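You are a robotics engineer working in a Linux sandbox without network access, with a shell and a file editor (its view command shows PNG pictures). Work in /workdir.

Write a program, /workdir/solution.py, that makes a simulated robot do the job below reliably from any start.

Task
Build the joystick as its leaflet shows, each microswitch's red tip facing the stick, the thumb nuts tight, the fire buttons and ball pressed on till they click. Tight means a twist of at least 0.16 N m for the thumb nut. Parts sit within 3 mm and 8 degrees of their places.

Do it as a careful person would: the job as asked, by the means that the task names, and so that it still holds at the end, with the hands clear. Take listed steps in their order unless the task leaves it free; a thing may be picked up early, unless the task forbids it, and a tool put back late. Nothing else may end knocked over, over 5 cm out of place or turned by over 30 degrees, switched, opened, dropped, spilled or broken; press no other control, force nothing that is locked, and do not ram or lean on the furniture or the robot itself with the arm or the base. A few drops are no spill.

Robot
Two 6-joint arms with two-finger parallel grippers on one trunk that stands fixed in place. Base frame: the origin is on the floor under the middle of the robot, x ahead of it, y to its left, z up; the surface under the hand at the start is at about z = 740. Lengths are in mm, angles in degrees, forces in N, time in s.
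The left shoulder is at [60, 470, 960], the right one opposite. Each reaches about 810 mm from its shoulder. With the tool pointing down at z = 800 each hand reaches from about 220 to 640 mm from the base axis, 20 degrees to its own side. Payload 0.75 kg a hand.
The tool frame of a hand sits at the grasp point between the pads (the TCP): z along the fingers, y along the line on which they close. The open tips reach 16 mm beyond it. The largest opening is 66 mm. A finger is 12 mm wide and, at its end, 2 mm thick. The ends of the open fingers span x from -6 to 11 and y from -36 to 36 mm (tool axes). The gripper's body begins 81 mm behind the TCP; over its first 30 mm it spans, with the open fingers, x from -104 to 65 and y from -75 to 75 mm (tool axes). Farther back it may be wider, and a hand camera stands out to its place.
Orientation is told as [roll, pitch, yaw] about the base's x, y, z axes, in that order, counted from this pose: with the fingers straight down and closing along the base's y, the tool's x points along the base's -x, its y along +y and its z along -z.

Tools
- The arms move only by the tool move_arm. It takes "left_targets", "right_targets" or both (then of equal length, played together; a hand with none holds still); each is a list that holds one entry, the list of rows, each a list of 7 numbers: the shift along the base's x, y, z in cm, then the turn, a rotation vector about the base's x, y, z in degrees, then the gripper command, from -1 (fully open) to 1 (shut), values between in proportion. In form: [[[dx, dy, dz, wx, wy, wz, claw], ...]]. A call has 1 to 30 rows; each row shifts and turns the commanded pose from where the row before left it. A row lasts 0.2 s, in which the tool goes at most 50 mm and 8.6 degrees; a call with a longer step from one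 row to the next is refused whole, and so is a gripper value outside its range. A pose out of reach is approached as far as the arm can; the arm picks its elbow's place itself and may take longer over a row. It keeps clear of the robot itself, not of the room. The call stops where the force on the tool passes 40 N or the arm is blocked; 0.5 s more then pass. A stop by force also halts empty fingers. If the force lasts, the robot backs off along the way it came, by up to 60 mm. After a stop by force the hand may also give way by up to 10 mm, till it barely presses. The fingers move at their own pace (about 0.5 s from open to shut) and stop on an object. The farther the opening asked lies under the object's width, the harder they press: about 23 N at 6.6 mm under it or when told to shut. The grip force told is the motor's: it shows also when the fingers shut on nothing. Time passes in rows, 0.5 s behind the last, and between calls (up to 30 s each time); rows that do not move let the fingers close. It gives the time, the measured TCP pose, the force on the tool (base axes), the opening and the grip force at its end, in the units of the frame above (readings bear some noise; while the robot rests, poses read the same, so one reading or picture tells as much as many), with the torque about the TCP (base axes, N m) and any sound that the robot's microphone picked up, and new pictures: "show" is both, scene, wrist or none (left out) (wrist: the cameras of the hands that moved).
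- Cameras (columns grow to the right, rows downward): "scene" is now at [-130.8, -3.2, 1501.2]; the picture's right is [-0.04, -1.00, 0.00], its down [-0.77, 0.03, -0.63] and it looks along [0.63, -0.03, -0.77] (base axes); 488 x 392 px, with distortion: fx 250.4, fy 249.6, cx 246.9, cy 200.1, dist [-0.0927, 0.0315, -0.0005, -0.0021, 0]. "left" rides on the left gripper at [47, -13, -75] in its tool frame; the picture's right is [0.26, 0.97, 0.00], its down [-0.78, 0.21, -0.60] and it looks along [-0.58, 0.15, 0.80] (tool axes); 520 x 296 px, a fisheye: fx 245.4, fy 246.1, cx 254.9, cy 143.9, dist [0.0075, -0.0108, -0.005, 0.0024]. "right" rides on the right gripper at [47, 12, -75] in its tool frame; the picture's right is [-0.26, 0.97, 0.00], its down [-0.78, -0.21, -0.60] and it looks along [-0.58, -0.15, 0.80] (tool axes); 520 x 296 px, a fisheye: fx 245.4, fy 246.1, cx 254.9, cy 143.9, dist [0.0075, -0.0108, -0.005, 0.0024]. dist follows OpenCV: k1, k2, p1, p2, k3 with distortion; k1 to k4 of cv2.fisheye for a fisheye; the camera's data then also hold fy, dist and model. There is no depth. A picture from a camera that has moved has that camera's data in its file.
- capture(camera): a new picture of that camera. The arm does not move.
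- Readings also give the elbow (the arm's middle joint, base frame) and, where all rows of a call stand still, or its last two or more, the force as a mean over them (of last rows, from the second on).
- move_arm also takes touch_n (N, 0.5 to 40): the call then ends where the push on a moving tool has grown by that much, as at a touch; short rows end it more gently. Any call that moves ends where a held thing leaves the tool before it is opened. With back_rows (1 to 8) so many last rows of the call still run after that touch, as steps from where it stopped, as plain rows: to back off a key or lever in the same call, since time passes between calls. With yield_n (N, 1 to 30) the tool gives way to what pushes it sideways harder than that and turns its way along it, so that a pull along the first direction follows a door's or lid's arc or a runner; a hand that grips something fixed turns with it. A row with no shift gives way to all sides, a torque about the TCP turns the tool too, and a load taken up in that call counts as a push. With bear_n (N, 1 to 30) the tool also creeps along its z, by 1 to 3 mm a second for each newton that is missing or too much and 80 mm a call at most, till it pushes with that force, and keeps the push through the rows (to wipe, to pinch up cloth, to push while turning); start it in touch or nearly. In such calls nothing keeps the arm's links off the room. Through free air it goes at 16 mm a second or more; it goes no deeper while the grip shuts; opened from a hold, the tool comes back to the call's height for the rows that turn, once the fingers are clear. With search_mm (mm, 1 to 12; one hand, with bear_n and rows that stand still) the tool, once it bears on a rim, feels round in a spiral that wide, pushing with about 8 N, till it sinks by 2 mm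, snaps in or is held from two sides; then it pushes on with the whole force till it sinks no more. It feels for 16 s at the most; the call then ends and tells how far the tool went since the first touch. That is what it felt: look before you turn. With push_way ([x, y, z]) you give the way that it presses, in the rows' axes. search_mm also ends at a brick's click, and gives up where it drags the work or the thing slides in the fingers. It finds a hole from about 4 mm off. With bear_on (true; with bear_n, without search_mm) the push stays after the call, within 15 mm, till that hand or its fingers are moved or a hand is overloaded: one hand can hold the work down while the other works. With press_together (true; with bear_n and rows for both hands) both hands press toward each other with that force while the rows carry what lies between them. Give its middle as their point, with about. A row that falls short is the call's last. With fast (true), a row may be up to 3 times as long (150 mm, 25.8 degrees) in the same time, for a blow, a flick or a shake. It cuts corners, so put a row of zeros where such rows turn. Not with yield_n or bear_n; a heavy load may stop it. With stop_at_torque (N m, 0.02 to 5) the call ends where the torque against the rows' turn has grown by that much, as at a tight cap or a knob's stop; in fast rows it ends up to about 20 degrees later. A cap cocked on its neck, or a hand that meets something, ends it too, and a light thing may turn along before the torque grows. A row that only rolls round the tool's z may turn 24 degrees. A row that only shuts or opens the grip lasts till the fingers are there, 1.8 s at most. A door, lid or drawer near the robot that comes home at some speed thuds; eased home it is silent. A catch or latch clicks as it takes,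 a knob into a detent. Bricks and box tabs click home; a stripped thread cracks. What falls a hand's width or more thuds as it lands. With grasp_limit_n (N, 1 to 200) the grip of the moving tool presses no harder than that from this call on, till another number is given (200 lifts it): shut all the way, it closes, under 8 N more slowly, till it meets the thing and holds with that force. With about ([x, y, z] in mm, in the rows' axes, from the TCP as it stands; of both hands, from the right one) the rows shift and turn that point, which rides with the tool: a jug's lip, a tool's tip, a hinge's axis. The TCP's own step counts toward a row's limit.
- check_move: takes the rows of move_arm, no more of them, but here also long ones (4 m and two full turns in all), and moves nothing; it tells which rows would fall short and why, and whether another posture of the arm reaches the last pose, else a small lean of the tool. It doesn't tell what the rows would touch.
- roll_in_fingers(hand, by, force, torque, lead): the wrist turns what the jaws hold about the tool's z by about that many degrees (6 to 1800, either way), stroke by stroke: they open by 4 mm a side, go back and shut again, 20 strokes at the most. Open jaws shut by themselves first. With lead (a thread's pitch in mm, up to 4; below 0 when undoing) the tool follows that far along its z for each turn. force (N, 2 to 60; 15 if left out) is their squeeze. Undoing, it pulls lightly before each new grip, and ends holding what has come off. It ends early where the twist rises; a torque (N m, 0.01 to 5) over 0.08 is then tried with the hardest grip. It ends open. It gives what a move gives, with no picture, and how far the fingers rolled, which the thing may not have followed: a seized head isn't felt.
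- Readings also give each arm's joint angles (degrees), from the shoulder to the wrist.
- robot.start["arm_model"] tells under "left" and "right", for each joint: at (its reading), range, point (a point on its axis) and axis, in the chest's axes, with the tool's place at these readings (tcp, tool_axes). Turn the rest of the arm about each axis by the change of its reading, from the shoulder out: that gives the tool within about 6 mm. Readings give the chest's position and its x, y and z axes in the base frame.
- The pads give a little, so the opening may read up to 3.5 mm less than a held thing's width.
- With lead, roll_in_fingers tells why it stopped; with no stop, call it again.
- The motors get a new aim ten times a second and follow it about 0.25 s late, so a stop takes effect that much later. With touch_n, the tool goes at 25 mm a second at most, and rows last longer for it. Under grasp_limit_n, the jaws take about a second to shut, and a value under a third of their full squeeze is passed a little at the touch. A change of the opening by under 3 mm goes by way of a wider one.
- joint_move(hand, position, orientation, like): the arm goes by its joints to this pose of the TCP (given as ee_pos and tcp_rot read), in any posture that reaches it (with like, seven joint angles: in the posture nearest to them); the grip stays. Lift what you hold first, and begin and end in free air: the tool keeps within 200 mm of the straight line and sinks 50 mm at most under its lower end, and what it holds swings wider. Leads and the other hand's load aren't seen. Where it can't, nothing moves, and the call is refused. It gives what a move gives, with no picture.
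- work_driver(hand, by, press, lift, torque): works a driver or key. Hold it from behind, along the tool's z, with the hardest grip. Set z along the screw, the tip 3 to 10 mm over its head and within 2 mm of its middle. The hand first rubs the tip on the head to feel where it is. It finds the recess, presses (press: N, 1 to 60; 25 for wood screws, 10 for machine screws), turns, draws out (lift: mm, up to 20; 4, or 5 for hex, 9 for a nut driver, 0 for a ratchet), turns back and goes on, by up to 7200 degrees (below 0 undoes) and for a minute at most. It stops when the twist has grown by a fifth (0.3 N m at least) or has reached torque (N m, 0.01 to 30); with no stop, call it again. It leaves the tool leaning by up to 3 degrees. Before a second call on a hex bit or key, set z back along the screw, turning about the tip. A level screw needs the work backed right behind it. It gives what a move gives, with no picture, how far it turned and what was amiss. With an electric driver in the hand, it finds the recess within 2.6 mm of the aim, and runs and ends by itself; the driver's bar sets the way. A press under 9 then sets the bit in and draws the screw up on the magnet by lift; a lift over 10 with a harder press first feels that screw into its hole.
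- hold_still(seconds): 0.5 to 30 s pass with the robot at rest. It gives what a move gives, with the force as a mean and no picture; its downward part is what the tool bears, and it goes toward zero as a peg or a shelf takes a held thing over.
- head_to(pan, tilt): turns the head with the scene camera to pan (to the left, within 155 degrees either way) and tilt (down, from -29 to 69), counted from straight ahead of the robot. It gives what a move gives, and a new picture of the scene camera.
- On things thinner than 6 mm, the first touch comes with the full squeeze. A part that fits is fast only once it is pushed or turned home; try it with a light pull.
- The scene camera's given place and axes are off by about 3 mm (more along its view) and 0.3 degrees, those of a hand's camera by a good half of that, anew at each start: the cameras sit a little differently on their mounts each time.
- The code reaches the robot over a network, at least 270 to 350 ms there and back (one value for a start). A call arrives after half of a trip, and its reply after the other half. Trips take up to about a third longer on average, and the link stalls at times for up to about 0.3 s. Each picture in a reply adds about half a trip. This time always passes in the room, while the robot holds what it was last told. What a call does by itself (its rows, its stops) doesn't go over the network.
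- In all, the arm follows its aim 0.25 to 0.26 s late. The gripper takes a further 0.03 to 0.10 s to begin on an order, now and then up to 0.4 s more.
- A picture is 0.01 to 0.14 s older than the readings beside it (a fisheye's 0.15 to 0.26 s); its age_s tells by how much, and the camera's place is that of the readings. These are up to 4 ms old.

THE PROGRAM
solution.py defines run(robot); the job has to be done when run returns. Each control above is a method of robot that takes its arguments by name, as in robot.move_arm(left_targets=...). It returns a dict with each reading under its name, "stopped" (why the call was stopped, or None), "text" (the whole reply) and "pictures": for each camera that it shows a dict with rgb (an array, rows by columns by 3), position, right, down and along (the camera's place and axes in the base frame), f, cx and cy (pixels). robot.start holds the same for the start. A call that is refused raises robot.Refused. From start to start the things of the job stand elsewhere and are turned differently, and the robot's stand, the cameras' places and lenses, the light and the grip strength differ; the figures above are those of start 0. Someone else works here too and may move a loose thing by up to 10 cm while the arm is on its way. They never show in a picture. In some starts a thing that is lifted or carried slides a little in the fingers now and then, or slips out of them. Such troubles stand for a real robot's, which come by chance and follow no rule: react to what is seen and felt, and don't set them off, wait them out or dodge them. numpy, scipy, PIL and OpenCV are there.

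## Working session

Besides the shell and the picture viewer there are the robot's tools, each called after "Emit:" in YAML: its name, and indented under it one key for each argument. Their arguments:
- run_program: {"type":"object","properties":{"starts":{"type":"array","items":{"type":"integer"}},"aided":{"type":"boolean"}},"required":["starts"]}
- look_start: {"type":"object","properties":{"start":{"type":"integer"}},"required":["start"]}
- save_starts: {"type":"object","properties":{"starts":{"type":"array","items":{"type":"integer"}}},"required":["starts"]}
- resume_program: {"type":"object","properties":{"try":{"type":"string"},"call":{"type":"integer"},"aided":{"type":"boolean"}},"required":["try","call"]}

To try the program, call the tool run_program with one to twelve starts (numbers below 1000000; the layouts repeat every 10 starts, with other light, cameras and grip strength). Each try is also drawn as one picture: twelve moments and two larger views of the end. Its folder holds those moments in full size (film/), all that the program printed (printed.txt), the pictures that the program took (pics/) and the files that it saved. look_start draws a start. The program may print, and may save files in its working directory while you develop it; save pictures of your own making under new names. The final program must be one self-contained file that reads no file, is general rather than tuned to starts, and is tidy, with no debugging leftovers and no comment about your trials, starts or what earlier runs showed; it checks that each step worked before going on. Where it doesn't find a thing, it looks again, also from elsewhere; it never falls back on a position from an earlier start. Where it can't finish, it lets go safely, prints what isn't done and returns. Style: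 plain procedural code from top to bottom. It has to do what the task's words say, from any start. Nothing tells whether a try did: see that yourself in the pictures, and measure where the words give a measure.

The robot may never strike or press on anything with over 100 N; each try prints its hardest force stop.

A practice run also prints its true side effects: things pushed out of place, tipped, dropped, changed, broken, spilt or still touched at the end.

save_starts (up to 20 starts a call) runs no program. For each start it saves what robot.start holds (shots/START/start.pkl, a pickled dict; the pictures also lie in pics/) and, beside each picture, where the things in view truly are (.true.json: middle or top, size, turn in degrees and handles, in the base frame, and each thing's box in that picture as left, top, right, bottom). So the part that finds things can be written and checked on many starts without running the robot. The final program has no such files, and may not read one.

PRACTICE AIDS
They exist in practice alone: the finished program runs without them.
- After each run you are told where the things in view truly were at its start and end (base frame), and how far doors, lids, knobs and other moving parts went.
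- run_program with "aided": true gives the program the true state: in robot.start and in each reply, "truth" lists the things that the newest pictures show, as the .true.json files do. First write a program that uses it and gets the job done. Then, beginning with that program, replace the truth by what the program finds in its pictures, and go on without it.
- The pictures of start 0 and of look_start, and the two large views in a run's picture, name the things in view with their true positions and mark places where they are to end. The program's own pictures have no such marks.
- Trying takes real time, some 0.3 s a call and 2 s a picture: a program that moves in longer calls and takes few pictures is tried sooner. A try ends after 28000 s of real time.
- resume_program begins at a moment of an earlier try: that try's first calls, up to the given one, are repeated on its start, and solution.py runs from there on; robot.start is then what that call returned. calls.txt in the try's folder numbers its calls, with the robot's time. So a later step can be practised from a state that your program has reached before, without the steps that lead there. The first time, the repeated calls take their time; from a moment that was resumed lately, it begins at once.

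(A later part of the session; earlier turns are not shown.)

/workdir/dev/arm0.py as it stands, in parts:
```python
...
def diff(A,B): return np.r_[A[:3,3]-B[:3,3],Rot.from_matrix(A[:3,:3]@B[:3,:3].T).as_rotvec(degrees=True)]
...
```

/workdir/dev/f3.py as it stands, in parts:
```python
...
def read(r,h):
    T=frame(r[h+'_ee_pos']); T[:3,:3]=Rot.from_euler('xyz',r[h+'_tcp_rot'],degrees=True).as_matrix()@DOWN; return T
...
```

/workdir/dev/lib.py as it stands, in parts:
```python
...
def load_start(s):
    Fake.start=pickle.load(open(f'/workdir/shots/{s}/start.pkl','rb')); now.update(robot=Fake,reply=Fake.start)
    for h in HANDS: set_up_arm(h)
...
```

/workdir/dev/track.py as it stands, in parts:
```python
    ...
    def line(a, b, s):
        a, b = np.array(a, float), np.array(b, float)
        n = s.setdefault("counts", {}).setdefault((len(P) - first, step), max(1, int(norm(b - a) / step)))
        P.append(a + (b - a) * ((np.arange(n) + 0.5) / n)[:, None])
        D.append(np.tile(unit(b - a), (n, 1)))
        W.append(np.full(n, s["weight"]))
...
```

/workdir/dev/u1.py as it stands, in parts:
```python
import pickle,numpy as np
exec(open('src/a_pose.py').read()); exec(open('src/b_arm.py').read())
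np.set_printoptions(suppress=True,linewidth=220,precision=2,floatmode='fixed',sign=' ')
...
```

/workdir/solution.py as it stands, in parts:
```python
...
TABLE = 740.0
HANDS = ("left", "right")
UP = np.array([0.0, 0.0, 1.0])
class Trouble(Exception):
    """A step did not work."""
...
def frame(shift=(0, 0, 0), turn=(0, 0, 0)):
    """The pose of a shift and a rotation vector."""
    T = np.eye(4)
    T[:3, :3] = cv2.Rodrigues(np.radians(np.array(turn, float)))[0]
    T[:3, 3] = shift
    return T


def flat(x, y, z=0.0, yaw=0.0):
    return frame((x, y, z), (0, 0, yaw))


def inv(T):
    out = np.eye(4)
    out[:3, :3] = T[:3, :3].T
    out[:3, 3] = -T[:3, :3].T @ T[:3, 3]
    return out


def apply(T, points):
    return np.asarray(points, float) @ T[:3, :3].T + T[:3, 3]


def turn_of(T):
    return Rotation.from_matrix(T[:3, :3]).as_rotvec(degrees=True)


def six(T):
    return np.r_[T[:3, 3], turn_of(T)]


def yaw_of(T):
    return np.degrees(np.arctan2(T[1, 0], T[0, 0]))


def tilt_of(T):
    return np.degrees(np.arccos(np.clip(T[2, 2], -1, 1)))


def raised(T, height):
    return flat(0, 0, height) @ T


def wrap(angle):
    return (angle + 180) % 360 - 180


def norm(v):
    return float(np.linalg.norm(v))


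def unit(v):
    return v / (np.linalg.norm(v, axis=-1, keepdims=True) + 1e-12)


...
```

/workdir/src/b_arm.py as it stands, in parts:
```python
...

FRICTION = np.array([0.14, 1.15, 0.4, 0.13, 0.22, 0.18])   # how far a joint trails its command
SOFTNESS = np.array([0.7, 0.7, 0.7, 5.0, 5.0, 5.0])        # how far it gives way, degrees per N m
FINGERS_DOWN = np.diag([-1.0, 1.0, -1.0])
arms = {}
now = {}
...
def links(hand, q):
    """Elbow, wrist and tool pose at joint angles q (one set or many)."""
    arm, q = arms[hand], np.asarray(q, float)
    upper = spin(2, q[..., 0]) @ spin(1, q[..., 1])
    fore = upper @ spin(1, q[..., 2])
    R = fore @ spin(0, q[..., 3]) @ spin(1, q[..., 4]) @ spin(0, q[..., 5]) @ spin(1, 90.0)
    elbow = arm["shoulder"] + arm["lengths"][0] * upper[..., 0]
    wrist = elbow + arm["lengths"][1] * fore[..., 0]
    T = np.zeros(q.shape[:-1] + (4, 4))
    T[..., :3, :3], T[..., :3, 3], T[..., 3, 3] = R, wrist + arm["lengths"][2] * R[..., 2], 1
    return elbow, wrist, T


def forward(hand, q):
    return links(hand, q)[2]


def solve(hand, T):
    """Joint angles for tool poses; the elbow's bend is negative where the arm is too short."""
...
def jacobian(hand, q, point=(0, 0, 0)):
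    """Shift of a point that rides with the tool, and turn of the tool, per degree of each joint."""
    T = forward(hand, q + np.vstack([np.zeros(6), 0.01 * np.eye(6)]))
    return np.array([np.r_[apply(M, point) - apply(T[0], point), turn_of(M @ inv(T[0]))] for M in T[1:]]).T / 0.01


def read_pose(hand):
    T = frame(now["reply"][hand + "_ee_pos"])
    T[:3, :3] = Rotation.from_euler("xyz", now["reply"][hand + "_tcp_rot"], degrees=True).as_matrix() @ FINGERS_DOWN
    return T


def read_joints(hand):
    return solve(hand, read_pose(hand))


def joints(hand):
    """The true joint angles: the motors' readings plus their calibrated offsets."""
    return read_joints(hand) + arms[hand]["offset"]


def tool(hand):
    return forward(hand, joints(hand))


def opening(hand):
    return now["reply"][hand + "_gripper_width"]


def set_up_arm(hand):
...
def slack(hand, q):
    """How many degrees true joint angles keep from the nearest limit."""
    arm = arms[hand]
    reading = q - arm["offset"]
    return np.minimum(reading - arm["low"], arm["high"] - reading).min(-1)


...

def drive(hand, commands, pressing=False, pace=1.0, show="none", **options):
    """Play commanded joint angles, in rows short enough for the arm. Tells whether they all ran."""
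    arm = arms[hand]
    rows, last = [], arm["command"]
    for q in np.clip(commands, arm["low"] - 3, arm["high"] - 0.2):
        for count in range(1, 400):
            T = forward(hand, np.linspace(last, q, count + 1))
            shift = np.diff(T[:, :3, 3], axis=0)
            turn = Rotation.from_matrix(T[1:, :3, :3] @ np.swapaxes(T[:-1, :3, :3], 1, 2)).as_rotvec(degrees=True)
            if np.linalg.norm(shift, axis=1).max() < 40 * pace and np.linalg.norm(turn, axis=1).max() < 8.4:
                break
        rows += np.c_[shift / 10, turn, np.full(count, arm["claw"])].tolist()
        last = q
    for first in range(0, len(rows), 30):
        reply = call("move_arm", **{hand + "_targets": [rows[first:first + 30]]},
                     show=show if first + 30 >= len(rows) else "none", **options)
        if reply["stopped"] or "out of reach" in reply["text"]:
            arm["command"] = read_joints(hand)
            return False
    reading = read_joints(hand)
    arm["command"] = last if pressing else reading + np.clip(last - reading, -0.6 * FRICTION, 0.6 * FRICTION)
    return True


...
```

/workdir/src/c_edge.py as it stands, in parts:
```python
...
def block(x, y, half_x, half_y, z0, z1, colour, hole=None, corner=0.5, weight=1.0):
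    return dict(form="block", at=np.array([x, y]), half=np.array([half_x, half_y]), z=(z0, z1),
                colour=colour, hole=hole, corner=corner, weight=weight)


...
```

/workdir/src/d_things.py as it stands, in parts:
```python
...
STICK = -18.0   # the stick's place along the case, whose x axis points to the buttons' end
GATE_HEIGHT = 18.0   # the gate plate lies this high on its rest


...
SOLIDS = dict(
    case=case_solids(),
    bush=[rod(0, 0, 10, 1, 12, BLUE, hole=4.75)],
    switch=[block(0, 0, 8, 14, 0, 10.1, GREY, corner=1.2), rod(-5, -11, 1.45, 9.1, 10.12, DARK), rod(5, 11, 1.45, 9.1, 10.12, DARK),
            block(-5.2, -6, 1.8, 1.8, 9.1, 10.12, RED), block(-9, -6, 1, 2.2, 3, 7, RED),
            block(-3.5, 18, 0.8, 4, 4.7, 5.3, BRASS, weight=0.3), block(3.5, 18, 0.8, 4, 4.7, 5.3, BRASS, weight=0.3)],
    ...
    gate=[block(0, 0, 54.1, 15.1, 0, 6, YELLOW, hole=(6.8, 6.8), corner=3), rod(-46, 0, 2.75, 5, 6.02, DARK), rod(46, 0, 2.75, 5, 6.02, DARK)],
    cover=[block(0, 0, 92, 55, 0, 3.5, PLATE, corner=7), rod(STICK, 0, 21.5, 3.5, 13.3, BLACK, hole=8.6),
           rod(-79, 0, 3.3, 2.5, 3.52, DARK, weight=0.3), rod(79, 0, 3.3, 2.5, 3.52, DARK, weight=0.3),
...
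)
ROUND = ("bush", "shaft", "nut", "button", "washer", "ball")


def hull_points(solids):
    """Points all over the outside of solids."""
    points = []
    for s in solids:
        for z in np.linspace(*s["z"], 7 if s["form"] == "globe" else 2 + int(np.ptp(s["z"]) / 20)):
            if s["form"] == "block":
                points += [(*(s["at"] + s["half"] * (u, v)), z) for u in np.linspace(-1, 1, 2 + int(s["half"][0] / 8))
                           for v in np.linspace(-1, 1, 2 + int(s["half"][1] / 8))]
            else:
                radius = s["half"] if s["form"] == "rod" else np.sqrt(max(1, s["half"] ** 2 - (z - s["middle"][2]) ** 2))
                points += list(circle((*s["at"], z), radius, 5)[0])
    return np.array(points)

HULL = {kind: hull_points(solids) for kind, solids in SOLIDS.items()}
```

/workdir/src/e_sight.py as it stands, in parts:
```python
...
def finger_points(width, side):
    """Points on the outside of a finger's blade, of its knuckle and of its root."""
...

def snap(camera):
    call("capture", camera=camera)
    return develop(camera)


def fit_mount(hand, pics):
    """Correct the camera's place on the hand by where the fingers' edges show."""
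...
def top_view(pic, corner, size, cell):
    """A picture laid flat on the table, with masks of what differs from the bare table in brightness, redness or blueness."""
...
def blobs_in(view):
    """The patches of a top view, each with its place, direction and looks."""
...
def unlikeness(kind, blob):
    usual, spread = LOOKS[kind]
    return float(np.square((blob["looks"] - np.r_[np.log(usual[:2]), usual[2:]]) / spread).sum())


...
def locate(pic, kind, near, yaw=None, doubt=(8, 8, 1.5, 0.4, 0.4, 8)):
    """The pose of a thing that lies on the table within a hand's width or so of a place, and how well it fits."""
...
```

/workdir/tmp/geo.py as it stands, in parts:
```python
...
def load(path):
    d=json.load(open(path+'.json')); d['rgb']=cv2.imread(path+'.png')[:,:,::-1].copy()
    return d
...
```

View /workdir/tmp/a.png

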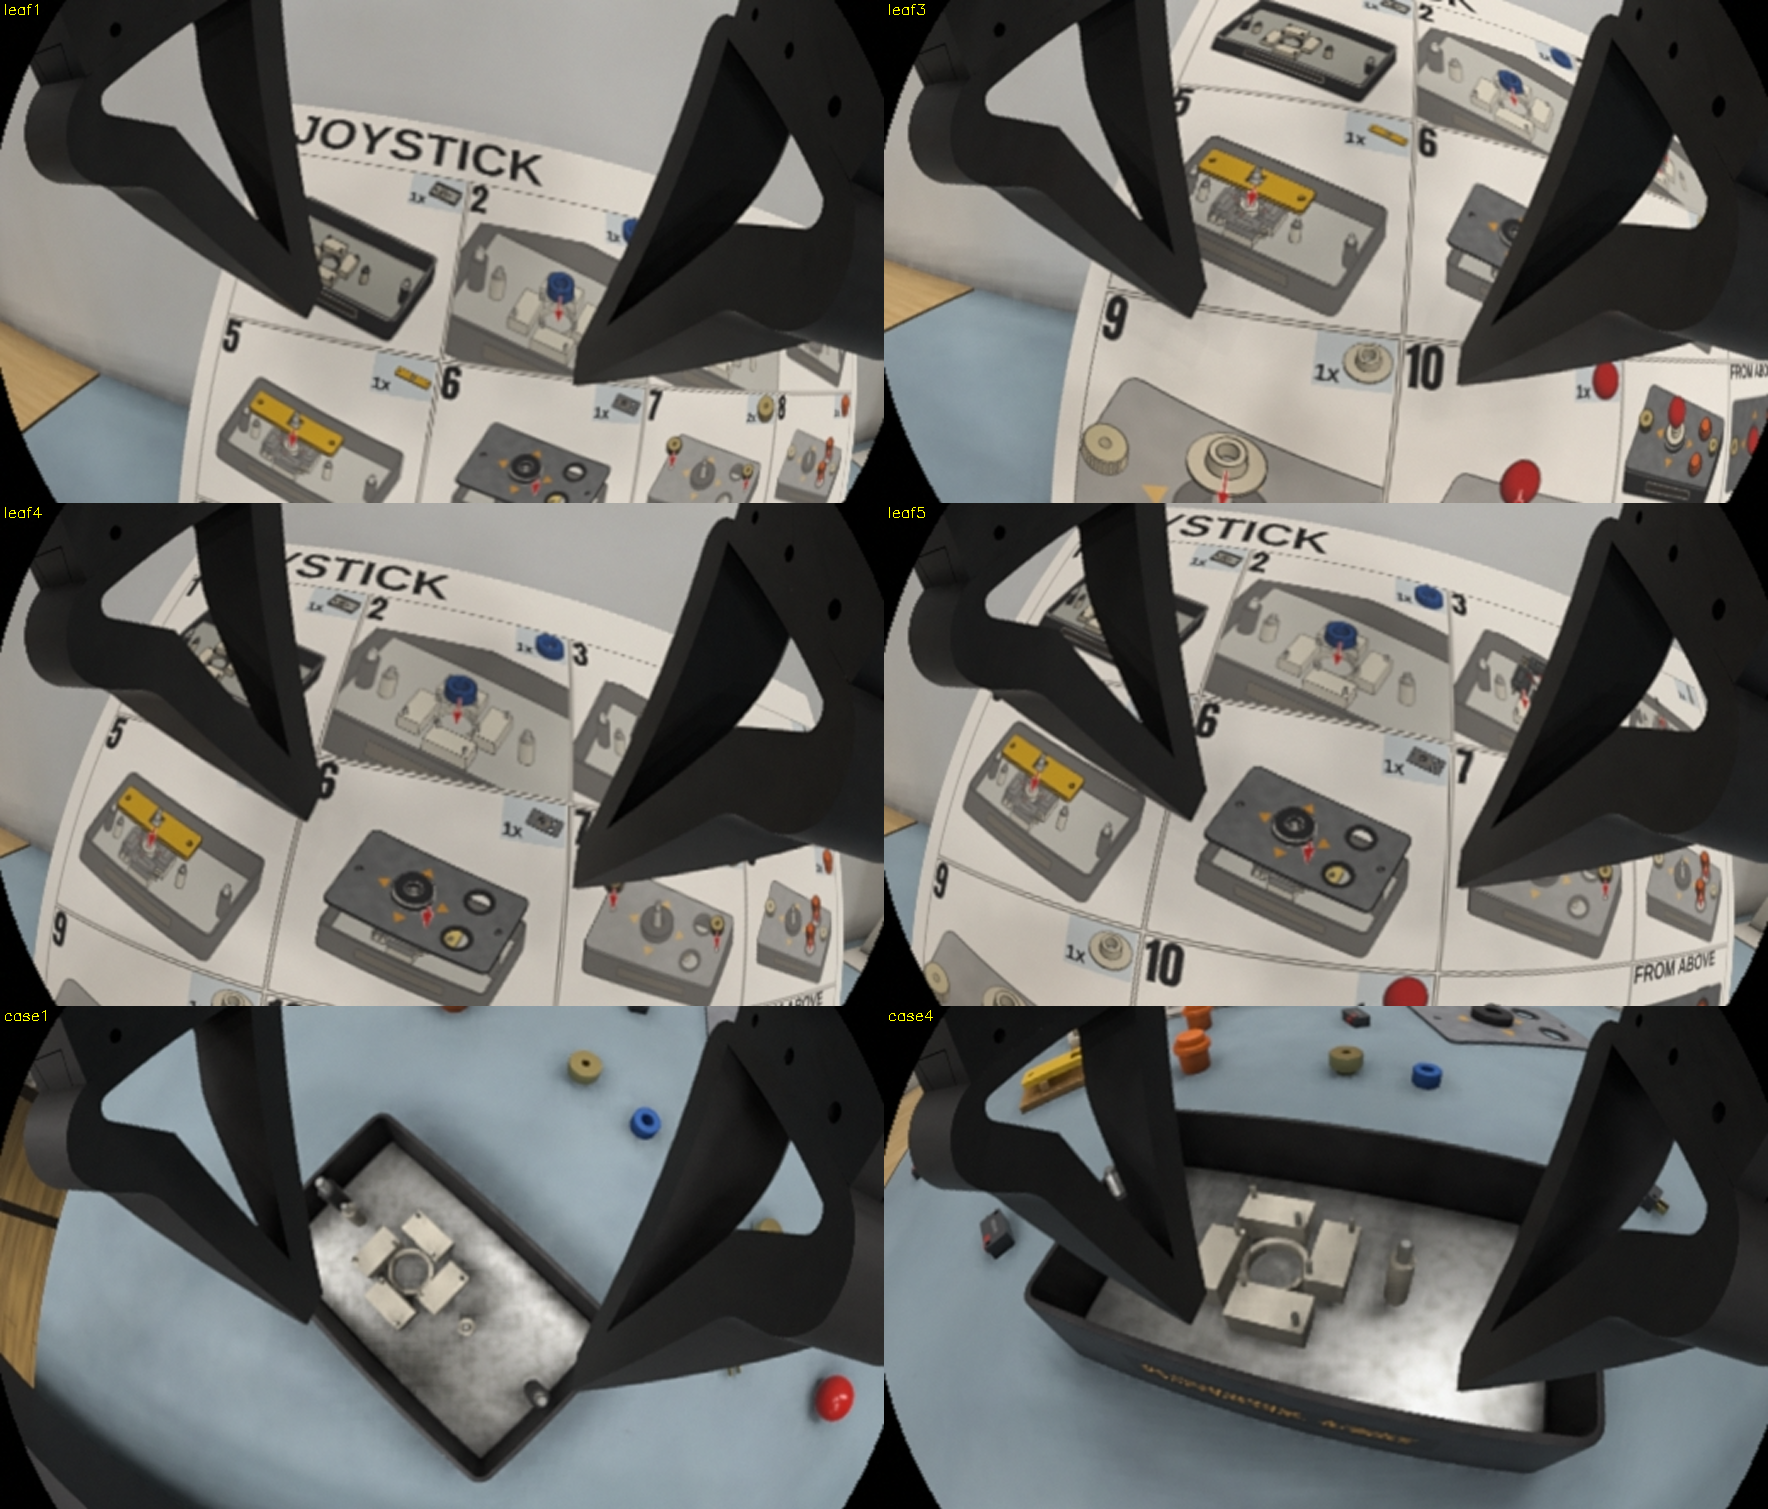

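```bash
cd /workdir; python3 - <<'E'
s=open('src/b_arm.py').read()
i=s.index('def drive(')
s=s[:i]+'''def drive(hand, commands, pace=1.0, **options):
    """Play commanded joint angles, in rows short enough for the arm. Tells whether they all ran."""
    arm = arms[hand]
    rows = []
    for q in np.clip(commands, arm["low"] - 3, arm["high"] - 0.2):
        for count in range(1 + int(np.abs(q - arm["command"]).max() / 12), 400):
            T = forward(hand, np.linspace(arm["command"], q, count + 1))
            shift = np.diff(T[:, :3, 3], axis=0)
            turn = Rotation.from_matrix(T[1:, :3, :3] @ np.swapaxes(T[:-1, :3, :3], 1, 2)).as_rotvec(degrees=True)
            if np.linalg.norm(shift, axis=1).max() < 40 * pace and np.linalg.norm(turn, axis=1).max() < 8.4:
                break
        rows += np.c_[shift / 10, turn, np.full(count, arm["claw"])].tolist()
        arm["command"] = q
    for first in range(0, len(rows), 30):
        reply = call("move_arm", **{hand + "_targets": [rows[first:first + 30]]}, **options)
        if reply["stopped"] or "out of reach" in reply["text"]:
            arm["command"] = read_joints(hand)
            return False
    return True


def step_to(hand, path, free=True, **options):
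    """Go through true joint angles, each joint led by its friction. In free air, what is missed corrects the next command."""
    arm = arms[hand]
    path = np.vstack([read_joints(hand), np.atleast_2d(path) - arm["offset"]])
    lead, commands = np.zeros(6), []
    for before, q in zip(path, path[1:]):
        needed = np.where(np.abs(q - before) > 0.02, np.sign(q - before) * FRICTION, lead)
        commands += [before + needed] * bool(needed[1] != lead[1] and np.abs(q - before).max() > 0.6) + [q + needed]
        lead = needed
    if not drive(hand, commands + commands[-1:], **options):
        return False
    if free:
        gain = np.clip(np.abs(path - path[-1]).max(0) / 5, 0.4, 1) * (lead != 0)
        arm["command"] = arm["command"] - gain * (path[-1] - read_joints(hand))
    return True


def glide(hand, goal, **options):
    """Go to a tool pose along a straight line."""
    start = tool(hand)
    change = six(inv(start) @ goal)
    count = 1 + int(norm(change[:3]) / 15)
    path = solve(hand, np.array([start @ frame(*np.split(change * k / count, 2)) for k in range(1, count + 1)]))
    path[:, 2] = np.maximum(path[:, 2], 8)
    return step_to(hand, path, **options)


def settle(hand, goal, within=0.6, point=TIP, tries=4):
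    """Bring a point that rides with the tool to its place in the goal pose; the wrist makes the small amends."""
    for _ in range(tries):
        q = joints(hand)
        T = forward(hand, q)
        error = np.r_[apply(goal, point) - apply(T, point), turn_of(goal @ inv(T))]
        if norm(error[:2]) < within and abs(error[2]) < 0.4 + within and norm(error[3:]) < 0.6 + within:
            return True
        wanted = solve(hand, goal) - q
        free = np.abs(wanted) > [0.3, 0, 0.4, 0, 0, 0]
        free[1] = free[2] or abs(error[2]) > 0.7
        weight = np.array([1, 1, 1, 0.2, 0.2, 1])
        change = np.zeros(6)
        change[free] = np.linalg.lstsq(jacobian(hand, q, point)[:, free] * weight[:, None], error * weight, rcond=None)[0]
        step_to(hand, q + (wanted if np.abs(wanted).max() > 2 else change))
    return False


def set_fingers(hand, width):
    arms[hand]["claw"] = float(np.clip(1 - width / 33, -1, 1))
    drive(hand, [arms[hand]["command"]])


'''
s=s.replace('''FRICTION = np.array([0.14, 1.15, 0.4, 0.13, 0.22, 0.18])   # how far a joint trails its command
SOFTNESS = np.array([0.7, 0.7, 0.7, 5.0, 5.0, 5.0])        # how far it gives way, degrees per N m
FINGERS_DOWN = np.diag([-1.0, 1.0, -1.0])
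''','''FRICTION = np.array([0.15, 1.3, 0.45, 0.14, 0.24, 0.19])   # how far a joint trails its command
SOFTNESS = np.array([0.3, 0.3, 0.15, 0.55, 0.55, 0.55])    # how far it gives way, degrees per N m
FINGERS_DOWN = np.diag([-1.0, 1.0, -1.0, 1.0])
TIP = (4.2, 0.0, 16.0)   # the middle between the fingertips, in the tool frame
''')
s=s.replace('''degrees=True).as_matrix() @ FINGERS_DOWN
    return T''','''degrees=True).as_matrix()
    return T @ FINGERS_DOWN''')
open('src/b_arm.py','w').write(s)

s=open('src/d_things.py').read()
s=s.replace('''    cover=[block''','''    rest=[block(0, 20, 62, 40, -18, -10, WOOD), rod(0, 40, 9, -10, 0.5, WOOD, weight=0),
          block(-35, 0, 4, 17, -10, 0, WOOD, weight=0), block(35, 0, 4, 17, -10, 0, WOOD, weight=0)],
    cover=[block''')
s=s.replace('''GATE_HEIGHT = 18.0   # the gate plate lies this high on its rest
''','''GATE_HEIGHT = 18.0   # the gate plate lies this high on the rest, which is described in the plate's frame
SHAFT_ON_REST = flat(0, 40, -10)
''')
s=s.replace('''ROUND = ("bush", "shaft", "nut", "button", "washer", "ball")
''','''ROUND = ("bush", "shaft", "nut", "button", "washer", "ball")

# The leaflet's steps: each kind of part, its seats in the case, and how far above a seat it first meets what guides it.
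STEPS = dict(
    bush=([flat(STICK, 0, 5.5)], 4.7),
    switch=([flat(STICK, 0, 0, 90 * quarter) @ flat(20.5, 6, 17.1) for quarter in range(4)], 5.4),
    shaft=([flat(STICK, 0, 6)], 11.5),
    gate=([flat(STICK, 0, 28)], 57.5),
    cover=([flat(0, 0, 37)], 48.5),
    nut=([flat(-79, 0, 40.5), flat(79, 0, 40.5)], 10.0),
    button=([flat(44, -27, 23), flat(44, 27, 23)], 17.5),
    washer=([flat(STICK, 0, 50.5)], 35.0),
    ball=([flat(STICK, 0, 73.5)], 12.0),
)
''')
s=s.rstrip()+'''


def distance(solids, points):
    """Roughly how far points lie outside of solids."""
    x, y, z = np.moveaxis(points, -1, 0)
    nearest = np.full(x.shape, np.inf)
    for s in solids:
        dx, dy = np.abs(x - s["at"][0]), np.abs(y - s["at"][1])
        if s["form"] == "block":
            side = np.maximum(dx - s["half"][0], dy - s["half"][1])
            hole = -np.inf if s["hole"] is None else np.minimum(s["hole"][0] - dx, s["hole"][1] - dy)
        else:
            side = np.hypot(dx, dy) - s["half"]
            hole = -np.inf if s["hole"] is None else s["hole"] - s["half"] - side
        nearest = np.minimum(nearest, np.maximum(np.maximum(side, hole), np.maximum(s["z"][0] - z, z - s["z"][1])))
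    return nearest


'''
open('src/d_things.py','w').write(s)
E
cat > src/f_room.py <<'E'
# ------------------------------------------------------------------------- the table and moving over it

AREA = ((215.0, -620.0), (520.0, 1240.0))   # corner and size of the part of the table that is searched
KEEP_OUT = [block(40, 0, 145, 700, 0, 828, DARK), block(840, 0, 100, 900, 0, 1100, DARK)]   # the robot's stand, the leaflets
LOW_THINGS, TALL_THINGS = 34.0, 90.0
known = {}       # poses of the case and of the parts rest
built = []       # kinds and seats of the parts that are in the case
sightings = []   # views of the large things, for calibrating the joints


def is_built(kind):
    return any(kind == other for other, _ in built)


def bodies(without=None):
    """Solids and poses of everything whose place is known."""
    things = []
    if "case" in known and without != "case":
        things += [("case", known["case"])] + [(kind, known["case"] @ seat) for kind, seat in built]
    if "rest" in known:
        on_rest = [("gate", known["rest"]), ("shaft", known["rest"] @ SHAFT_ON_REST)]
        things += [("rest", known["rest"])] + [(kind, T) for kind, T in on_rest if kind != without and not is_built(kind)]
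    return [(SOLIDS[kind], T) for kind, T in things]


def silhouette(pic, view, points):
    """The cells of a top view that a thing with these outer points covers."""
    eye = pic["pose"][:3, 3]
    shadow = eye[:2] + (points[:, :2] - eye[:2]) * (TABLE + 6 - eye[2]) / (points[:, 2:] - eye[2])
    outline = cv2.convexHull(((shadow - view["corner"]) / view["cell"])[:, ::-1].round().astype(np.int32))
    return cv2.fillConvexPoly(np.zeros(view["seen"].shape, np.uint8), outline, 1)


def explain(points, margin=10):
    """Take a thing off the map of the clutter."""
    size = 2 * int(margin / now["view"]["cell"]) + 1
    now["clutter"] &= cv2.dilate(silhouette(now["scene"], now["view"], points), np.ones((size, size), np.uint8)) == 0
    now["room"] = cv2.distanceTransform((~now["clutter"]).astype(np.uint8), cv2.DIST_L2, 5) * now["view"]["cell"]


def room_at(points, without=None):
    """How far points are from everything but the table top."""
    view = now["view"]
    cells = np.clip(((points[..., :2] - view["corner"]) / view["cell"]).round().astype(int), 0, np.array(view["seen"].shape) - 1)
    top = TABLE + (LOW_THINGS if len(known) == 2 else TALL_THINGS)
    room = np.minimum(np.maximum(now["room"][cells[..., 0], cells[..., 1]], points[..., 2] - top), distance(KEEP_OUT, points))
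    for solids, T in bodies(without):
        near = (np.abs(points - T[:3, 3]) < 150).all(-1)
        room[near] = np.minimum(room[near], distance(solids, apply(inv(T), points[near])))
    return room


def hand_points(width):
    """Points all over a hand whose fingers are that far apart: first those of the blades, then those of the bulky rest."""
    blade = [(x, y, 16 - d) for d in (0, 2, 4, 7, 10, 14, 19, 25, 32, 39, 46)
             for x in np.linspace(-1.1 - 0.3 * d, 9 + 0.2 * d, 5 if d < 20 else 4) for y in (0, 2 + 0.43 * d)]
    blades = np.vstack([(np.array(blade) + (0, width / 2, 0)) * (1, side, 1) for side in (-1, 1)])
    body = [(x, y, -81) for x in np.linspace(-104, 65, 11) for y in np.linspace(-75, 75, 9)]
    back = [(x, y, z) for x in (-104, 65) for y in (-75, 0, 75) for z in (-111, -160)]
    return blades, np.vstack([*finger_points(width, -1)[1:], *finger_points(width, 1)[1:], body, back])


def spread(poses, points):
    return np.einsum("...ij,nj->...ni", poses[..., :3, :3], points) + poses[..., None, :3, 3]


def posture_cost(hand, q):
    """What speaks against a posture: a stretched elbow, a straight wrist, a joint near its limit."""
    cost = (np.maximum(45 - q[..., 2], 0) / 12) ** 2 + (np.maximum(30 - q[..., 4], 0) / 9) ** 2
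    cost += np.maximum(np.abs(q[..., 3]) - 60, 0) / 40 + np.maximum(np.abs(q[..., 5]) - 150, 0) / 15
    return np.where(slack(hand, q) > 4, cost, np.inf)


def pose_costs(hand, poses, width, wanted, least, without=None):
    """The cost of each tool pose, by posture and by the room that the fingers have; the bulky parts need more."""
    cost = posture_cost(hand, solve(hand, poses))
    usable = np.isfinite(cost)
    blades, bulk = (spread(poses[usable], points) for points in hand_points(width))
    room = room_at(blades, without).min(-1, initial=np.inf)
    bulk_room = np.minimum(room_at(bulk, without), bulk[..., 2] - TABLE).min(-1, initial=np.inf)
    cost[usable] += np.where((room < least) | (bulk_room < 3), np.inf,
                             3 * np.maximum((wanted - room) / (wanted - least), 0) ** 2 + (np.maximum(14 - bulk_room, 0) / 6) ** 2)
    return cost


def lifted(hand, q, height):
    """Joint angles for the same pose higher up, and nearer to the shoulder if need be."""
    T = raised(forward(hand, q), height)
    for _ in range(40):
        if solve(hand, T)[2] > min(q[2], 20) - 4:
            break
        T[:2, 3] += 3 * unit(arms[hand]["shoulder"] - T[:3, 3])[:2]
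    return solve(hand, T)


def travel(hand, goal, margin=18.0):
    """Go to true joint angles, rising over what is in the way."""
    start, held = joints(hand), arms[hand]["held"]
    points = np.vstack([*hand_points(opening(hand)), *([apply(held["pose"], HULL[held["kind"]])] if held else [])])
    lowest = [spread(forward(hand, q), points)[:, 2].min() for q in (start, goal)]
    for level in np.arange(TABLE + 45, TABLE + 260, 15):
        ups = [[lifted(hand, q, h) for h in np.linspace(0, max(level - low, 0), 2 + int(max(level - low, 0) / 30))]
               for q, low in zip((start, goal), lowest)]
        X = spread(forward(hand, np.linspace(ups[0][-1], ups[1][-1], 30)), points)
        if np.minimum(room_at(X, held and held["kind"]), X[..., 2] - TABLE - 15).min() > margin:
            break
    path = ups[0][1:] + ups[1][::-1]
    if not step_to(hand, path, pace=0.6 if held else 1.0):
        raise Trouble(f"the {hand} arm was stopped on its way")


def parking(hand):
    return solve(hand, flat(270, 490 * arms[hand]["side"], 930) @ FINGERS_DOWN)


def park(hand):
    if np.abs(joints(hand) - parking(hand)).max() > 9:
        travel(hand, parking(hand))


def read_table():
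    """Map the table by the newest picture of the head camera."""
    now["scene"] = develop("scene")
    now["view"] = view = top_view(now["scene"], *AREA, 2.0)
    now["blobs"], now["clutter"] = blobs_in(view), view["masks"]["any"].copy()
    now["room"] = cv2.distanceTransform((~now["clutter"]).astype(np.uint8), cv2.DIST_L2, 5) * view["cell"]
    for kind, T in list(known.items()):
        if view["masks"]["any"][silhouette(now["scene"], view, apply(T, HULL[kind])) > 0].mean() < 0.65:
            del known[kind]
    for solids, T in bodies():
        explain(apply(T, hull_points(solids)))


def survey():
    """Take both hands out of the view and map the table."""
    for hand in HANDS:
        park(hand)
    call("capture", camera="scene")
    read_table()


def look_at(hand, point, far=1.0, heading=None):
    """Put the hand's camera where it sees a point steeply from above, between the fingers, and take a picture."""
    out = unit((np.array(point) - arms[hand]["shoulder"]) * (1, 1, 0))
    poses = np.array([frame(point, lean * np.cross(out, UP)) @ flat(0, 0, 0, yaw) @ FINGERS_DOWN @ frame(-far * np.array(spot))
                      for lean in (0, 12, 24, 36) for yaw in range(0, 360, 15) for spot in ((-35, 0, 95), (-85, 0, 100))])
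    sight = unit(point - (poses @ arms[hand]["mount"])[:, :3, 3])
    cost = pose_costs(hand, poses, 66, 45, 20) + (np.degrees(np.arccos(-sight[:, 2])) / 25) ** 2
    cost += np.abs(solve(hand, poses) - joints(hand)).max(1) / 120
    if heading is not None:
        cost += np.abs(wrap(np.degrees(np.arctan2(-poses[:, 1, 0], -poses[:, 0, 0])) - heading)) / 10
    if not np.isfinite(cost.min()):
        raise Trouble("a place cannot be looked at")
    arms[hand]["claw"] = arms[hand]["claw"] if arms[hand]["held"] else -1.0
    travel(hand, solve(hand, poses[cost.argmin()]))
    return snap(hand)


def calibrate():
    """Find the joints' offsets that make all sightings of a thing agree, with the thing level at its height."""
    marks = list(dict.fromkeys(s["mark"] for s in sightings))

    def seen_at(s, offsets):
        return forward(s["hand"], s["joints"] + offsets[HANDS.index(s["hand"])]) @ arms[s["hand"]]["mount"] @ s["seen"]

    def misfit(x):
        offsets, places = x[:12].reshape(2, 6), x[12:].reshape(-1, 3)
        rows = [x[:12] / np.tile([1.5, 2, 2, 2, 2, 4], 2)]
        for s in sightings:
            px, py, yaw = places[marks.index(s["mark"])]
            rows.append(s["weights"] @ six(inv(seen_at(s, offsets)) @ flat(px, py, s["height"], yaw)))
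        return np.concatenate(rows)

    offsets = [arms[hand]["offset"] for hand in HANDS]
    first = [seen_at(next(s for s in sightings if s["mark"] == mark), offsets) for mark in marks]
    x = least_squares(misfit, np.concatenate(offsets + [(*T[:2, 3], yaw_of(T)) for T in first]), loss="soft_l1", f_scale=2, max_nfev=30).x
    for hand, offset in zip(HANDS, x[:12].reshape(2, 6)):
        arms[hand]["offset"] = offset
    return seen_at(sightings[-1], x[:12].reshape(2, 6))


def add_sighting(hand, pic, T, information, mark, height=TABLE):
    """Calibrate with one more view of a thing, and give its pose as it then appears."""
    scatter = np.linalg.inv(information / 9 + 1e-3 * np.eye(6)) + np.diag(np.square([0.7, 0.7, 0.7, 0.15, 0.15, 0.15]))
    sightings.append(dict(hand=hand, joints=pic["joints"], seen=inv(pic["pose"]) @ T, mark=mark, height=height,
                          weights=np.linalg.cholesky(np.linalg.inv(scatter)).T))
    return calibrate()


E
cat > dev/dbg.py <<'E'


# ---- development wrapper
import pickle, time, os, traceback
np.set_printoptions(suppress=True, linewidth=200, precision=1)
D = dict(n=0, pics=0, f=open('log.txt', 'w') if os.path.basename(os.getcwd())[:1].isdigit() or True else None)
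def log(*a):
    print('[%d %.0f]' % (D['n'], now.get('reply', {}).get('time_s', 0)), *[('%.2f' % x if isinstance(x, (float, np.floating)) else x) for x in a], file=D['f'], flush=True)
def pose6(T): return np.r_[T[:3, 3], tilt_of(T), yaw_of(T)]
_call = call
def call(name, **a):
    r = _call(name, **a); D['n'] += 1
    if r.get('stopped') or name not in ('move_arm', 'capture') or 'out of reach' in r['text'] or 'sound' in r['text'] or 'click' in r['text'] or len(a) > 2:
        log('  CALL', name, {k: v for k, v in a.items() if 'targets' not in k}, 'stopped:', r.get('stopped'), '|',
            ' ; '.join(l for l in r['text'].split('\n') if not any(l.startswith(p) for p in ('time_s', 'left_', 'right_', 'chest', 'head pan', 'left joints', 'right joints')))[:400])
    return r
_develop = develop
def develop(camera):
    p = _develop(camera); D['pics'] += 1; p['id'] = D['pics']; os.makedirs('dbg', exist_ok=True)
    pickle.dump(dict({k: v for k, v in p.items() if k not in ('smooth',)}, camera=camera, truth=now['reply'].get('truth'), n=D['n'], bodies=bodies(),
                     mount=arms[camera]['mount'] if camera in HANDS else None, held=arms[camera]['held'] if camera in HANDS else None), open('dbg/p%03d.pkl' % p['id'], 'wb'))
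    return p
_fit = fit
def fit(pic, solids, guess, doubt, *a, **k):
    t = time.process_time(); out = _fit(pic, solids, guess, doubt, *a, **k); kind = next((n for n, s in SOLIDS.items() if s is solids), 'several')
    log('  fit p%d' % pic['id'], kind, 'q', out[1], pose6(out[0]), 'moved', six(inv(guess) @ out[0]))
    pickle.dump(dict(id=pic['id'], kind=kind, solids=solids, guess=guess, T=out[0], q=out[1], doubt=doubt, a=a, k=k), open('dbg/fits.pkl', 'ab'))
    return out
def checkpoint(name):
    pickle.dump(dict(arms=arms, now={k: v for k, v in now.items() if k != 'robot'}, known=known, built=built, sightings=sightings, n=D['n']), open('cp_%s.pkl' % name, 'wb'))
    log('CHECKPOINT', name)
def restore(robot, path):
    s = pickle.load(open(path, 'rb')); arms.update(s['arms']); now.update(s['now'], robot=robot, reply=robot.start); known.update(s['known']); built[:] = s['built']; sightings[:] = s['sightings']; D['n'] = s['n']
    now['scene']['id'] = 0
def true_of(name, near=None):
    ts = [t for t in now['reply'].get('truth') or [] if name in t['name']]
    if near is not None: ts = sorted(ts, key=lambda t: norm(np.array(t['centre'][:2]) - near[:2]))[:1]
    return [(t['centre'], t['yaw'], t['tilt']) for t in ts]
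E
cat > dev/r1.py <<'E'
def run(robot):
    now.update(robot=robot, reply=robot.start)
    for h in HANDS: set_up_arm(h); develop(h)
    read_table()
    for h in HANDS:
        travel(h, solve(h, flat(340, 230*arms[h]['side'], 890) @ FINGERS_DOWN))
        pics = [snap(h)]; set_fingers(h, 26); pics.append(snap(h)); m = arms[h]['mount']; fit_mount(h, pics); log(h, 'mount', (arms[h]['mount']-m)[:3, 3]); park(h)
    call('head_to', pan=0, tilt=52); survey()
    for k in LOOKS: log(k, [(b['at'].round().tolist(), round(b['yaw']), round(unlikeness(k, b))) for b in sorted(now['blobs'], key=lambda b: unlikeness(k, b))[:3]])
    truth = now['reply']['truth']; truth = truth['things'] if isinstance(truth, dict) else truth
    c = [t for t in truth if t['name'] == 'joystick case'][0]; log(c)
    for h in HANDS:
        out = np.degrees(np.arctan2(*(np.array(c['centre'])-arms[h]['shoulder'])[1::-1]))
        for d in (0, 70, -70):
            try:
                pic = look_at(h, np.r_[c['centre'][:2], TABLE+15], 1.5, out+d)
                T, q, info = locate(pic, 'case', c['centre'][:2], c['yaw'], (10, 10, 10, 3, 3, 8))
                if q > .5: T = add_sighting(h, pic, T, info, 'case'); log(h, 'offset', arms[h]['offset'], pose6(T))
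            except Trouble as e: log('TROUBLE', e)
        park(h)
    K = {'joystick cover':'cover','gate plate':'gate','centring bush':'bush','microswitch':'switch','thumb nut':'nut','fire button':'button','dust washer':'washer','ball top':'ball'}
    for h in HANDS:
        for t in truth:
            if t['name'] in K and (t['centre'][1] > 0) == (h == 'left'):
                k = K[t['name']]
                try:
                    pic = look_at(h, np.r_[t['centre'][:2], TABLE+10], 1.5 if k in ('cover', 'gate') else 1.15)
                    T, q, info = locate(pic, k, np.array(t['centre'][:2]), t['yaw']); log('LOCATE', k, q, None if T is None else pose6(T), t['centre'], t['yaw'])
                except Trouble as e: log('TROUBLE', e)
        park(h)
    checkpoint('end')
E
cat > build.sh <<'E'
#!/bin/bash
# usage: build.sh [dev files]
cd /workdir; cat src/[a-z]_*.py "$@" > solution.py; python3 -m py_compile solution.py
E
./build.sh dev/dbg.py dev/r1.py
cat > dev/fake.py <<'E'
"""dry run with an ideal arm and no pictures"""
from lib import *
load_start(0)
for h in HANDS: develop(h)
import time; t=time.time(); read_table(); print(time.time()-t)
def call(name,**a):
    for h in HANDS:
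        T=forward(h,arms[h]['command']); r=dict(now['reply'],stopped=None,text=''); r[h+'_ee_pos']=T[:3,3]; r[h+'_tcp_rot']=Rotation.from_matrix((T@FINGERS_DOWN)[:3,:3]).as_euler('xyz',degrees=True); now['reply']=r
    for k,v in a.items():
        if 'targets' in k: print(' rows',len(v[0]))
    return r
if __name__=='__main__':
    h='left'; travel(h, solve(h, flat(340, 230, 890) @ FINGERS_DOWN)); park(h); print(time.time()-t,joints(h))
    for p in ((365,152,755),(675,188,750),(633,53,750),(400,400,750)):
        look_at(h,np.array(p),1.15); print(time.time()-t,joints(h),tool(h)[:3,3])
E
cd dev; python3 fake.py
```

```text
0.14156556129455566Traceback (most recent call last):
  File "/workdir/dev/fake.py", line 13, in <module>
    h='left'; travel(h, solve(h, flat(340, 230, 890) @ FINGERS_DOWN)); park(h); print(time.time()-t,joints(h))
              ~~~~~~^^^^^^^^^^^^^^^^^^^^^^^^^^^^^^^^^^^^^^^^^^^^^^^^^
  File "/workdir/src/f_room.py", line 108, in travel
    if not step_to(hand, path, pace=0.6 if held else 1.0):
           ~~~~~~~^^^^^^^^^^^^^^^^^^^^^^^^^^^^^^^^^^^^^^^
  File "/workdir/src/b_arm.py", line 137, in step_to
    if not drive(hand, commands + commands[-1:], **options):
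           ~~~~~^^^^^^^^^^^^^^^^^^^^^^^^^^^^^^^^^^^^^^^^^^^
  File "/workdir/src/b_arm.py", line 121, in drive
    reply = call("move_arm", **{hand + "_targets": [rows[first:first + 30]]}, **options)
  File "/workdir/src/b_arm.py", line 103, in call
    now["reply"] = getattr(now["robot"], name)(**arguments)
                   ~~~~~~~^^^^^^^^^^^^^^^^^^^^
AttributeError: type object 'Fake' has no attribute 'move_arm'
```

```bash
cd /workdir/dev; sed -i "s/^if __name__=='__main__':/import lib; lib.call=call\nif __name__=='__main__':/" fake.py; python3 fake.py
```

```text
0.1463789939880371
 rows 8
 rows 13
0.16588187217712402 [   5.59 -102.49  127.38    0.14   64.5     5.63]
 rows 18
0.2189946174621582 [ -53.37  -60.72   93.73    5.15   34.46 -161.86] [353.34  92.48 879.21]
 rows 12
0.27054691314697266 [ -30.14  -27.29   40.72    4.85   43.01 -152.68] [648.81 141.42 864.66]
 rows 30
 rows 11
0.34168457984924316 [-33.85 -27.2   47.23  -2.69  36.26 148.25] [609.05  95.11 831.01]
 rows 16
0.4204976558685303 [ -6.44 -71.16 115.23  -1.47  37.06 144.81] [402.64 428.21 843.44]
```

Emit:
run_program:
  starts: [0,2,6]
  aided: true

```text
start 0: the program crashed; ended at 3 s after 2 calls; force stops 0; side effects: none; picture: runs/010_start0/film.png
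truly, at the start (base frame, mm): joystick case middle [365.0, 152.0, 765.0], turned -120.0 degrees; centring bush middle [506.0, 42.0, 746.0], turned 173.0 degrees; microswitch middle [373.0, -44.0, 745.0], turned 110.0 degrees; microswitch middle [449.0, 321.0, 745.0], turned -61.0 degrees; microswitch middle [587.0, 475.0, 745.0], turned -64.0 degrees; microswitch middle [633.0, 53.0, 745.0], turned -82.0 degrees; stick shaft middle [671.0, 302.0, 788.0], turned -79.0 degrees; gate plate middle [632.0, 294.0, 761.0], turned -79.0 degrees; joystick cover middle [618.0, -105.0, 747.0], turned -92.0 degrees; dust washer middle [436.0, -190.0, 745.0], turned -69.0 degrees; thumb nut middle [536.0, 89.0, 747.0], turned 77.0 degrees; fire button middle [675.0, 188.0, 754.0], turned -32.0 degrees; thumb nut middle [451.0, -60.0, 747.0], turned 41.0 degrees; fire button middle [583.0, 193.0, 754.0], turned 83.0 degrees; ball top middle [351.0, -150.0, 756.0], turned 14.0 degrees; parts rest middle [649.0, 298.0, 749.0], turned -79.0 degrees
truly, at the end (base frame, mm): joystick case middle [365.0, 152.0, 765.0], turned -120.0 degrees; centring bush middle [506.0, 42.0, 746.0], turned 173.0 degrees; microswitch middle [373.0, -44.0, 745.0], turned 110.0 degrees; microswitch middle [449.0, 321.0, 745.0], turned -61.0 degrees; microswitch middle [587.0, 475.0, 745.0], turned -64.0 degrees; microswitch middle [633.0, 53.0, 745.0], turned -82.0 degrees; stick shaft middle [671.0, 302.0, 788.0], turned -79.0 degrees; gate plate middle [632.0, 294.0, 761.0], turned -79.0 degrees; joystick cover middle [618.0, -105.0, 747.0], turned -92.0 degrees; dust washer middle [436.0, -190.0, 745.0], turned -69.0 degrees; thumb nut middle [536.0, 89.0, 747.0], turned 77.0 degrees; fire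 button middle [675.0, 188.0, 754.0], turned -32.0 degrees; thumb nut middle [451.0, -60.0, 747.0], turned 41.0 degrees; fire button middle [583.0, 193.0, 754.0], turned 83.0 degrees; ball top middle [351.0, -150.0, 756.0], turned 14.0 degrees; parts rest middle [649.0, 298.0, 749.0], turned -79.0 degrees
Traceback (most recent call last):
  File "solution.py", line 919, in run
    pics = [snap(h)]; set_fingers(h, 26); pics.append(snap(h)); m = arms[h]['mount']; fit_mount(h, pics); log(h, 'mount', (arms[h]['mount']-m)[:3, 3]); park(h)
            ~~~~^^^
  File "solution.py", line 567, in snap
    return develop(camera)
  File "solution.py", line 893, in develop
    p = _develop(camera); D['pics'] += 1; p['id'] = D['pics']; os.makedirs('dbg', exist_ok=True)
  File "solution.py", line 555, in develop
    mount = arms[camera].setdefault("mount", inv(read_pose(camera)) @ pic["pose"])
                                                 ~~~~~~~~~^^^^^^^^
  File "solution.py", line 132, in read_pose
    T = frame(now["reply"][hand + "_ee_pos"])
              ~~~~~~~~~~~~^^^^^^^^^^^^^^^^^^
KeyError: 'left_ee_pos'

start 2: the program crashed; ended at 3 s after 2 calls; force stops 0; side effects: none; picture: runs/010_start2/film.png
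truly, at the start (base frame, mm): joystick case middle [560.0, 75.0, 765.0], turned 23.0 degrees; centring bush middle [422.0, 282.0, 746.0], turned 36.0 degrees; microswitch middle [461.0, 333.0, 745.0], turned -172.0 degrees; microswitch middle [387.0, 92.0, 745.0], turned -117.0 degrees; microswitch middle [352.0, 242.0, 745.0], turned 157.0 degrees; microswitch middle [407.0, 156.0, 745.0], turned -99.0 degrees; stick shaft middle [648.0, 252.0, 788.0], turned -83.0 degrees; gate plate middle [609.0, 248.0, 761.0], turned -83.0 degrees; joystick cover middle [627.0, -195.0, 747.0], turned -87.0 degrees; dust washer middle [392.0, -240.0, 745.0], turned -163.0 degrees; thumb nut middle [519.0, -49.0, 747.0], turned -155.0 degrees; fire button middle [478.0, -317.0, 754.0], turned 27.0 degrees; thumb nut middle [475.0, -145.0, 747.0], turned -168.0 degrees; fire button middle [474.0, -257.0, 754.0], turned 26.0 degrees; ball top middle [356.0, -8.0, 756.0], turned 53.0 degrees; eight keycap middle [480.0, -418.0, 746.0], turned -105.0 degrees
truly, at the end (base frame, mm): joystick case middle [560.0, 75.0, 765.0], turned 23.0 degrees; centring bush middle [422.0, 282.0, 746.0], turned 36.0 degrees; microswitch middle [461.0, 333.0, 745.0], turned -172.0 degrees; microswitch middle [387.0, 92.0, 745.0], turned -117.0 degrees; microswitch middle [352.0, 242.0, 745.0], turned 157.0 degrees; microswitch middle [407.0, 156.0, 745.0], turned -99.0 degrees; stick shaft middle [648.0, 252.0, 788.0], turned -83.0 degrees; gate plate middle [609.0, 248.0, 761.0], turned -83.0 degrees; joystick cover middle [627.0, -195.0, 747.0], turned -87.0 degrees; dust washer middle [392.0, -240.0, 745.0], turned -163.0 degrees; thumb nut middle [519.0, -49.0, 747.0], turned -155.0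 degrees; fire button middle [478.0, -317.0, 754.0], turned 27.0 degrees; thumb nut middle [475.0, -145.0, 747.0], turned -168.0 degrees; fire button middle [474.0, -257.0, 754.0], turned 26.0 degrees; ball top middle [356.0, -8.0, 756.0], turned 53.0 degrees; parts rest middle [627.0, 250.0, 749.0], turned -83.0 degrees
Traceback (most recent call last):
  File "solution.py", line 919, in run
    pics = [snap(h)]; set_fingers(h, 26); pics.append(snap(h)); m = arms[h]['mount']; fit_mount(h, pics); log(h, 'mount', (arms[h]['mount']-m)[:3, 3]); park(h)
            ~~~~^^^
  File "solution.py", line 567, in snap
    return develop(camera)
  File "solution.py", line 893, in develop
    p = _develop(camera); D['pics'] += 1; p['id'] = D['pics']; os.makedirs('dbg', exist_ok=True)
  File "solution.py", line 555, in develop
    mount = arms[camera].setdefault("mount", inv(read_pose(camera)) @ pic["pose"])
                                                 ~~~~~~~~~^^^^^^^^
  File "solution.py", line 132, in read_pose
    T = frame(now["reply"][hand + "_ee_pos"])
              ~~~~~~~~~~~~^^^^^^^^^^^^^^^^^^
KeyError: 'left_ee_pos'

start 6: the program crashed; ended at 4 s after 2 calls; force stops 0; side effects: none; picture: runs/010_start6/film.png
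truly, at the start (base frame, mm): joystick case middle [608.0, -92.0, 765.0], turned 28.0 degrees; centring bush middle [438.0, -89.0, 746.0], turned 87.0 degrees; microswitch middle [561.0, 100.0, 745.0], turned -73.0 degrees; microswitch middle [428.0, 270.0, 745.0], turned -77.0 degrees; microswitch middle [512.0, 156.0, 745.0], turned -124.0 degrees; microswitch middle [367.0, -30.0, 745.0], turned 55.0 degrees; stick shaft middle [667.0, 123.0, 788.0], turned -93.0 degrees; gate plate middle [627.0, 125.0, 761.0], turned -93.0 degrees; joystick cover middle [620.0, -360.0, 747.0], turned 106.0 degrees; dust washer middle [406.0, -277.0, 745.0], turned -160.0 degrees; thumb nut middle [499.0, -315.0, 747.0], turned -80.0 degrees; fire button middle [404.0, -147.0, 754.0], turned 120.0 degrees; thumb nut middle [314.0, -347.0, 747.0], turned -160.0 degrees; fire button middle [495.0, -446.0, 754.0], turned 13.0 degrees; ball top middle [454.0, 34.0, 756.0], turned 158.0 degrees; parts rest middle [645.0, 124.0, 749.0], turned -93.0 degrees
truly, at the end (base frame, mm): joystick case middle [608.0, -92.0, 765.0], turned 28.0 degrees; centring bush middle [438.0, -89.0, 746.0], turned 87.0 degrees; microswitch middle [561.0, 100.0, 745.0], turned -73.0 degrees; microswitch middle [428.0, 270.0, 745.0], turned -77.0 degrees; microswitch middle [512.0, 156.0, 745.0], turned -124.0 degrees; microswitch middle [367.0, -30.0, 745.0], turned 55.0 degrees; stick shaft middle [667.0, 123.0, 788.0], turned -93.0 degrees; gate plate middle [627.0, 125.0, 761.0], turned -93.0 degrees; joystick cover middle [620.0, -360.0, 747.0], turned 106.0 degrees; dust washer middle [406.0, -277.0, 745.0], turned -160.0 degrees; thumb nut middle [499.0, -315.0, 747.0], turned -80.0 degrees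; fire button middle [404.0, -147.0, 754.0], turned 120.0 degrees; thumb nut middle [314.0, -347.0, 747.0], turned -160.0 degrees; fire button middle [495.0, -446.0, 754.0], turned 13.0 degrees; ball top middle [454.0, 34.0, 756.0], turned 158.0 degrees; parts rest middle [645.0, 124.0, 749.0], turned -93.0 degrees
Traceback (most recent call last):
  File "solution.py", line 919, in run
    pics = [snap(h)]; set_fingers(h, 26); pics.append(snap(h)); m = arms[h]['mount']; fit_mount(h, pics); log(h, 'mount', (arms[h]['mount']-m)[:3, 3]); park(h)
            ~~~~^^^
  File "solution.py", line 567, in snap
    return develop(camera)
  File "solution.py", line 893, in develop
    p = _develop(camera); D['pics'] += 1; p['id'] = D['pics']; os.makedirs('dbg', exist_ok=True)
  File "solution.py", line 555, in develop
    mount = arms[camera].setdefault("mount", inv(read_pose(camera)) @ pic["pose"])
                                                 ~~~~~~~~~^^^^^^^^
  File "solution.py", line 132, in read_pose
    T = frame(now["reply"][hand + "_ee_pos"])
              ~~~~~~~~~~~~^^^^^^^^^^^^^^^^^^
KeyError: 'left_ee_pos'
```

```bash
cd /workdir; python3 - <<'E'
s=open('src/b_arm.py').read()
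s=s.replace('''    now["reply"] = getattr(now["robot"], name)(**arguments)
''','''    now["reply"] = {**now["reply"], **getattr(now["robot"], name)(**arguments)}
''')
open('src/b_arm.py','w').write(s)
s=open('src/e_sight.py').read()
s=s.replace('''def snap(camera):
    call("capture", camera=camera)
    return develop(camera)
''','''def snap(hand):
    """Let the hand come to rest and take a picture with its camera."""
    call("move_arm", **{hand + "_targets": [[[0, 0, 0, 0, 0, 0, arms[hand]["claw"]]]]}, show="wrist")
    return develop(hand)
''')
open('src/e_sight.py','w').write(s)
s=open('src/b_arm.py').read()
s=s.replace('''**{hand + "_targets": [rows[first:first + 30]]}, **options)''','''**{hand + "_targets": [rows[first:first + 30]]}, **options)''')
open('src/b_arm.py','w').write(s)
E
grep -n "show" dev/arm0.py | head; ./build.sh dev/dbg.py dev/r1.py
```

```text
26:def play(h,qs,tag='',show='none',**kw):
31:        r=S['r']=S['robot'].move_arm(**{h+'_targets':[rows]},show=show if k+30>=len(qs) else 'none',**kw)
```

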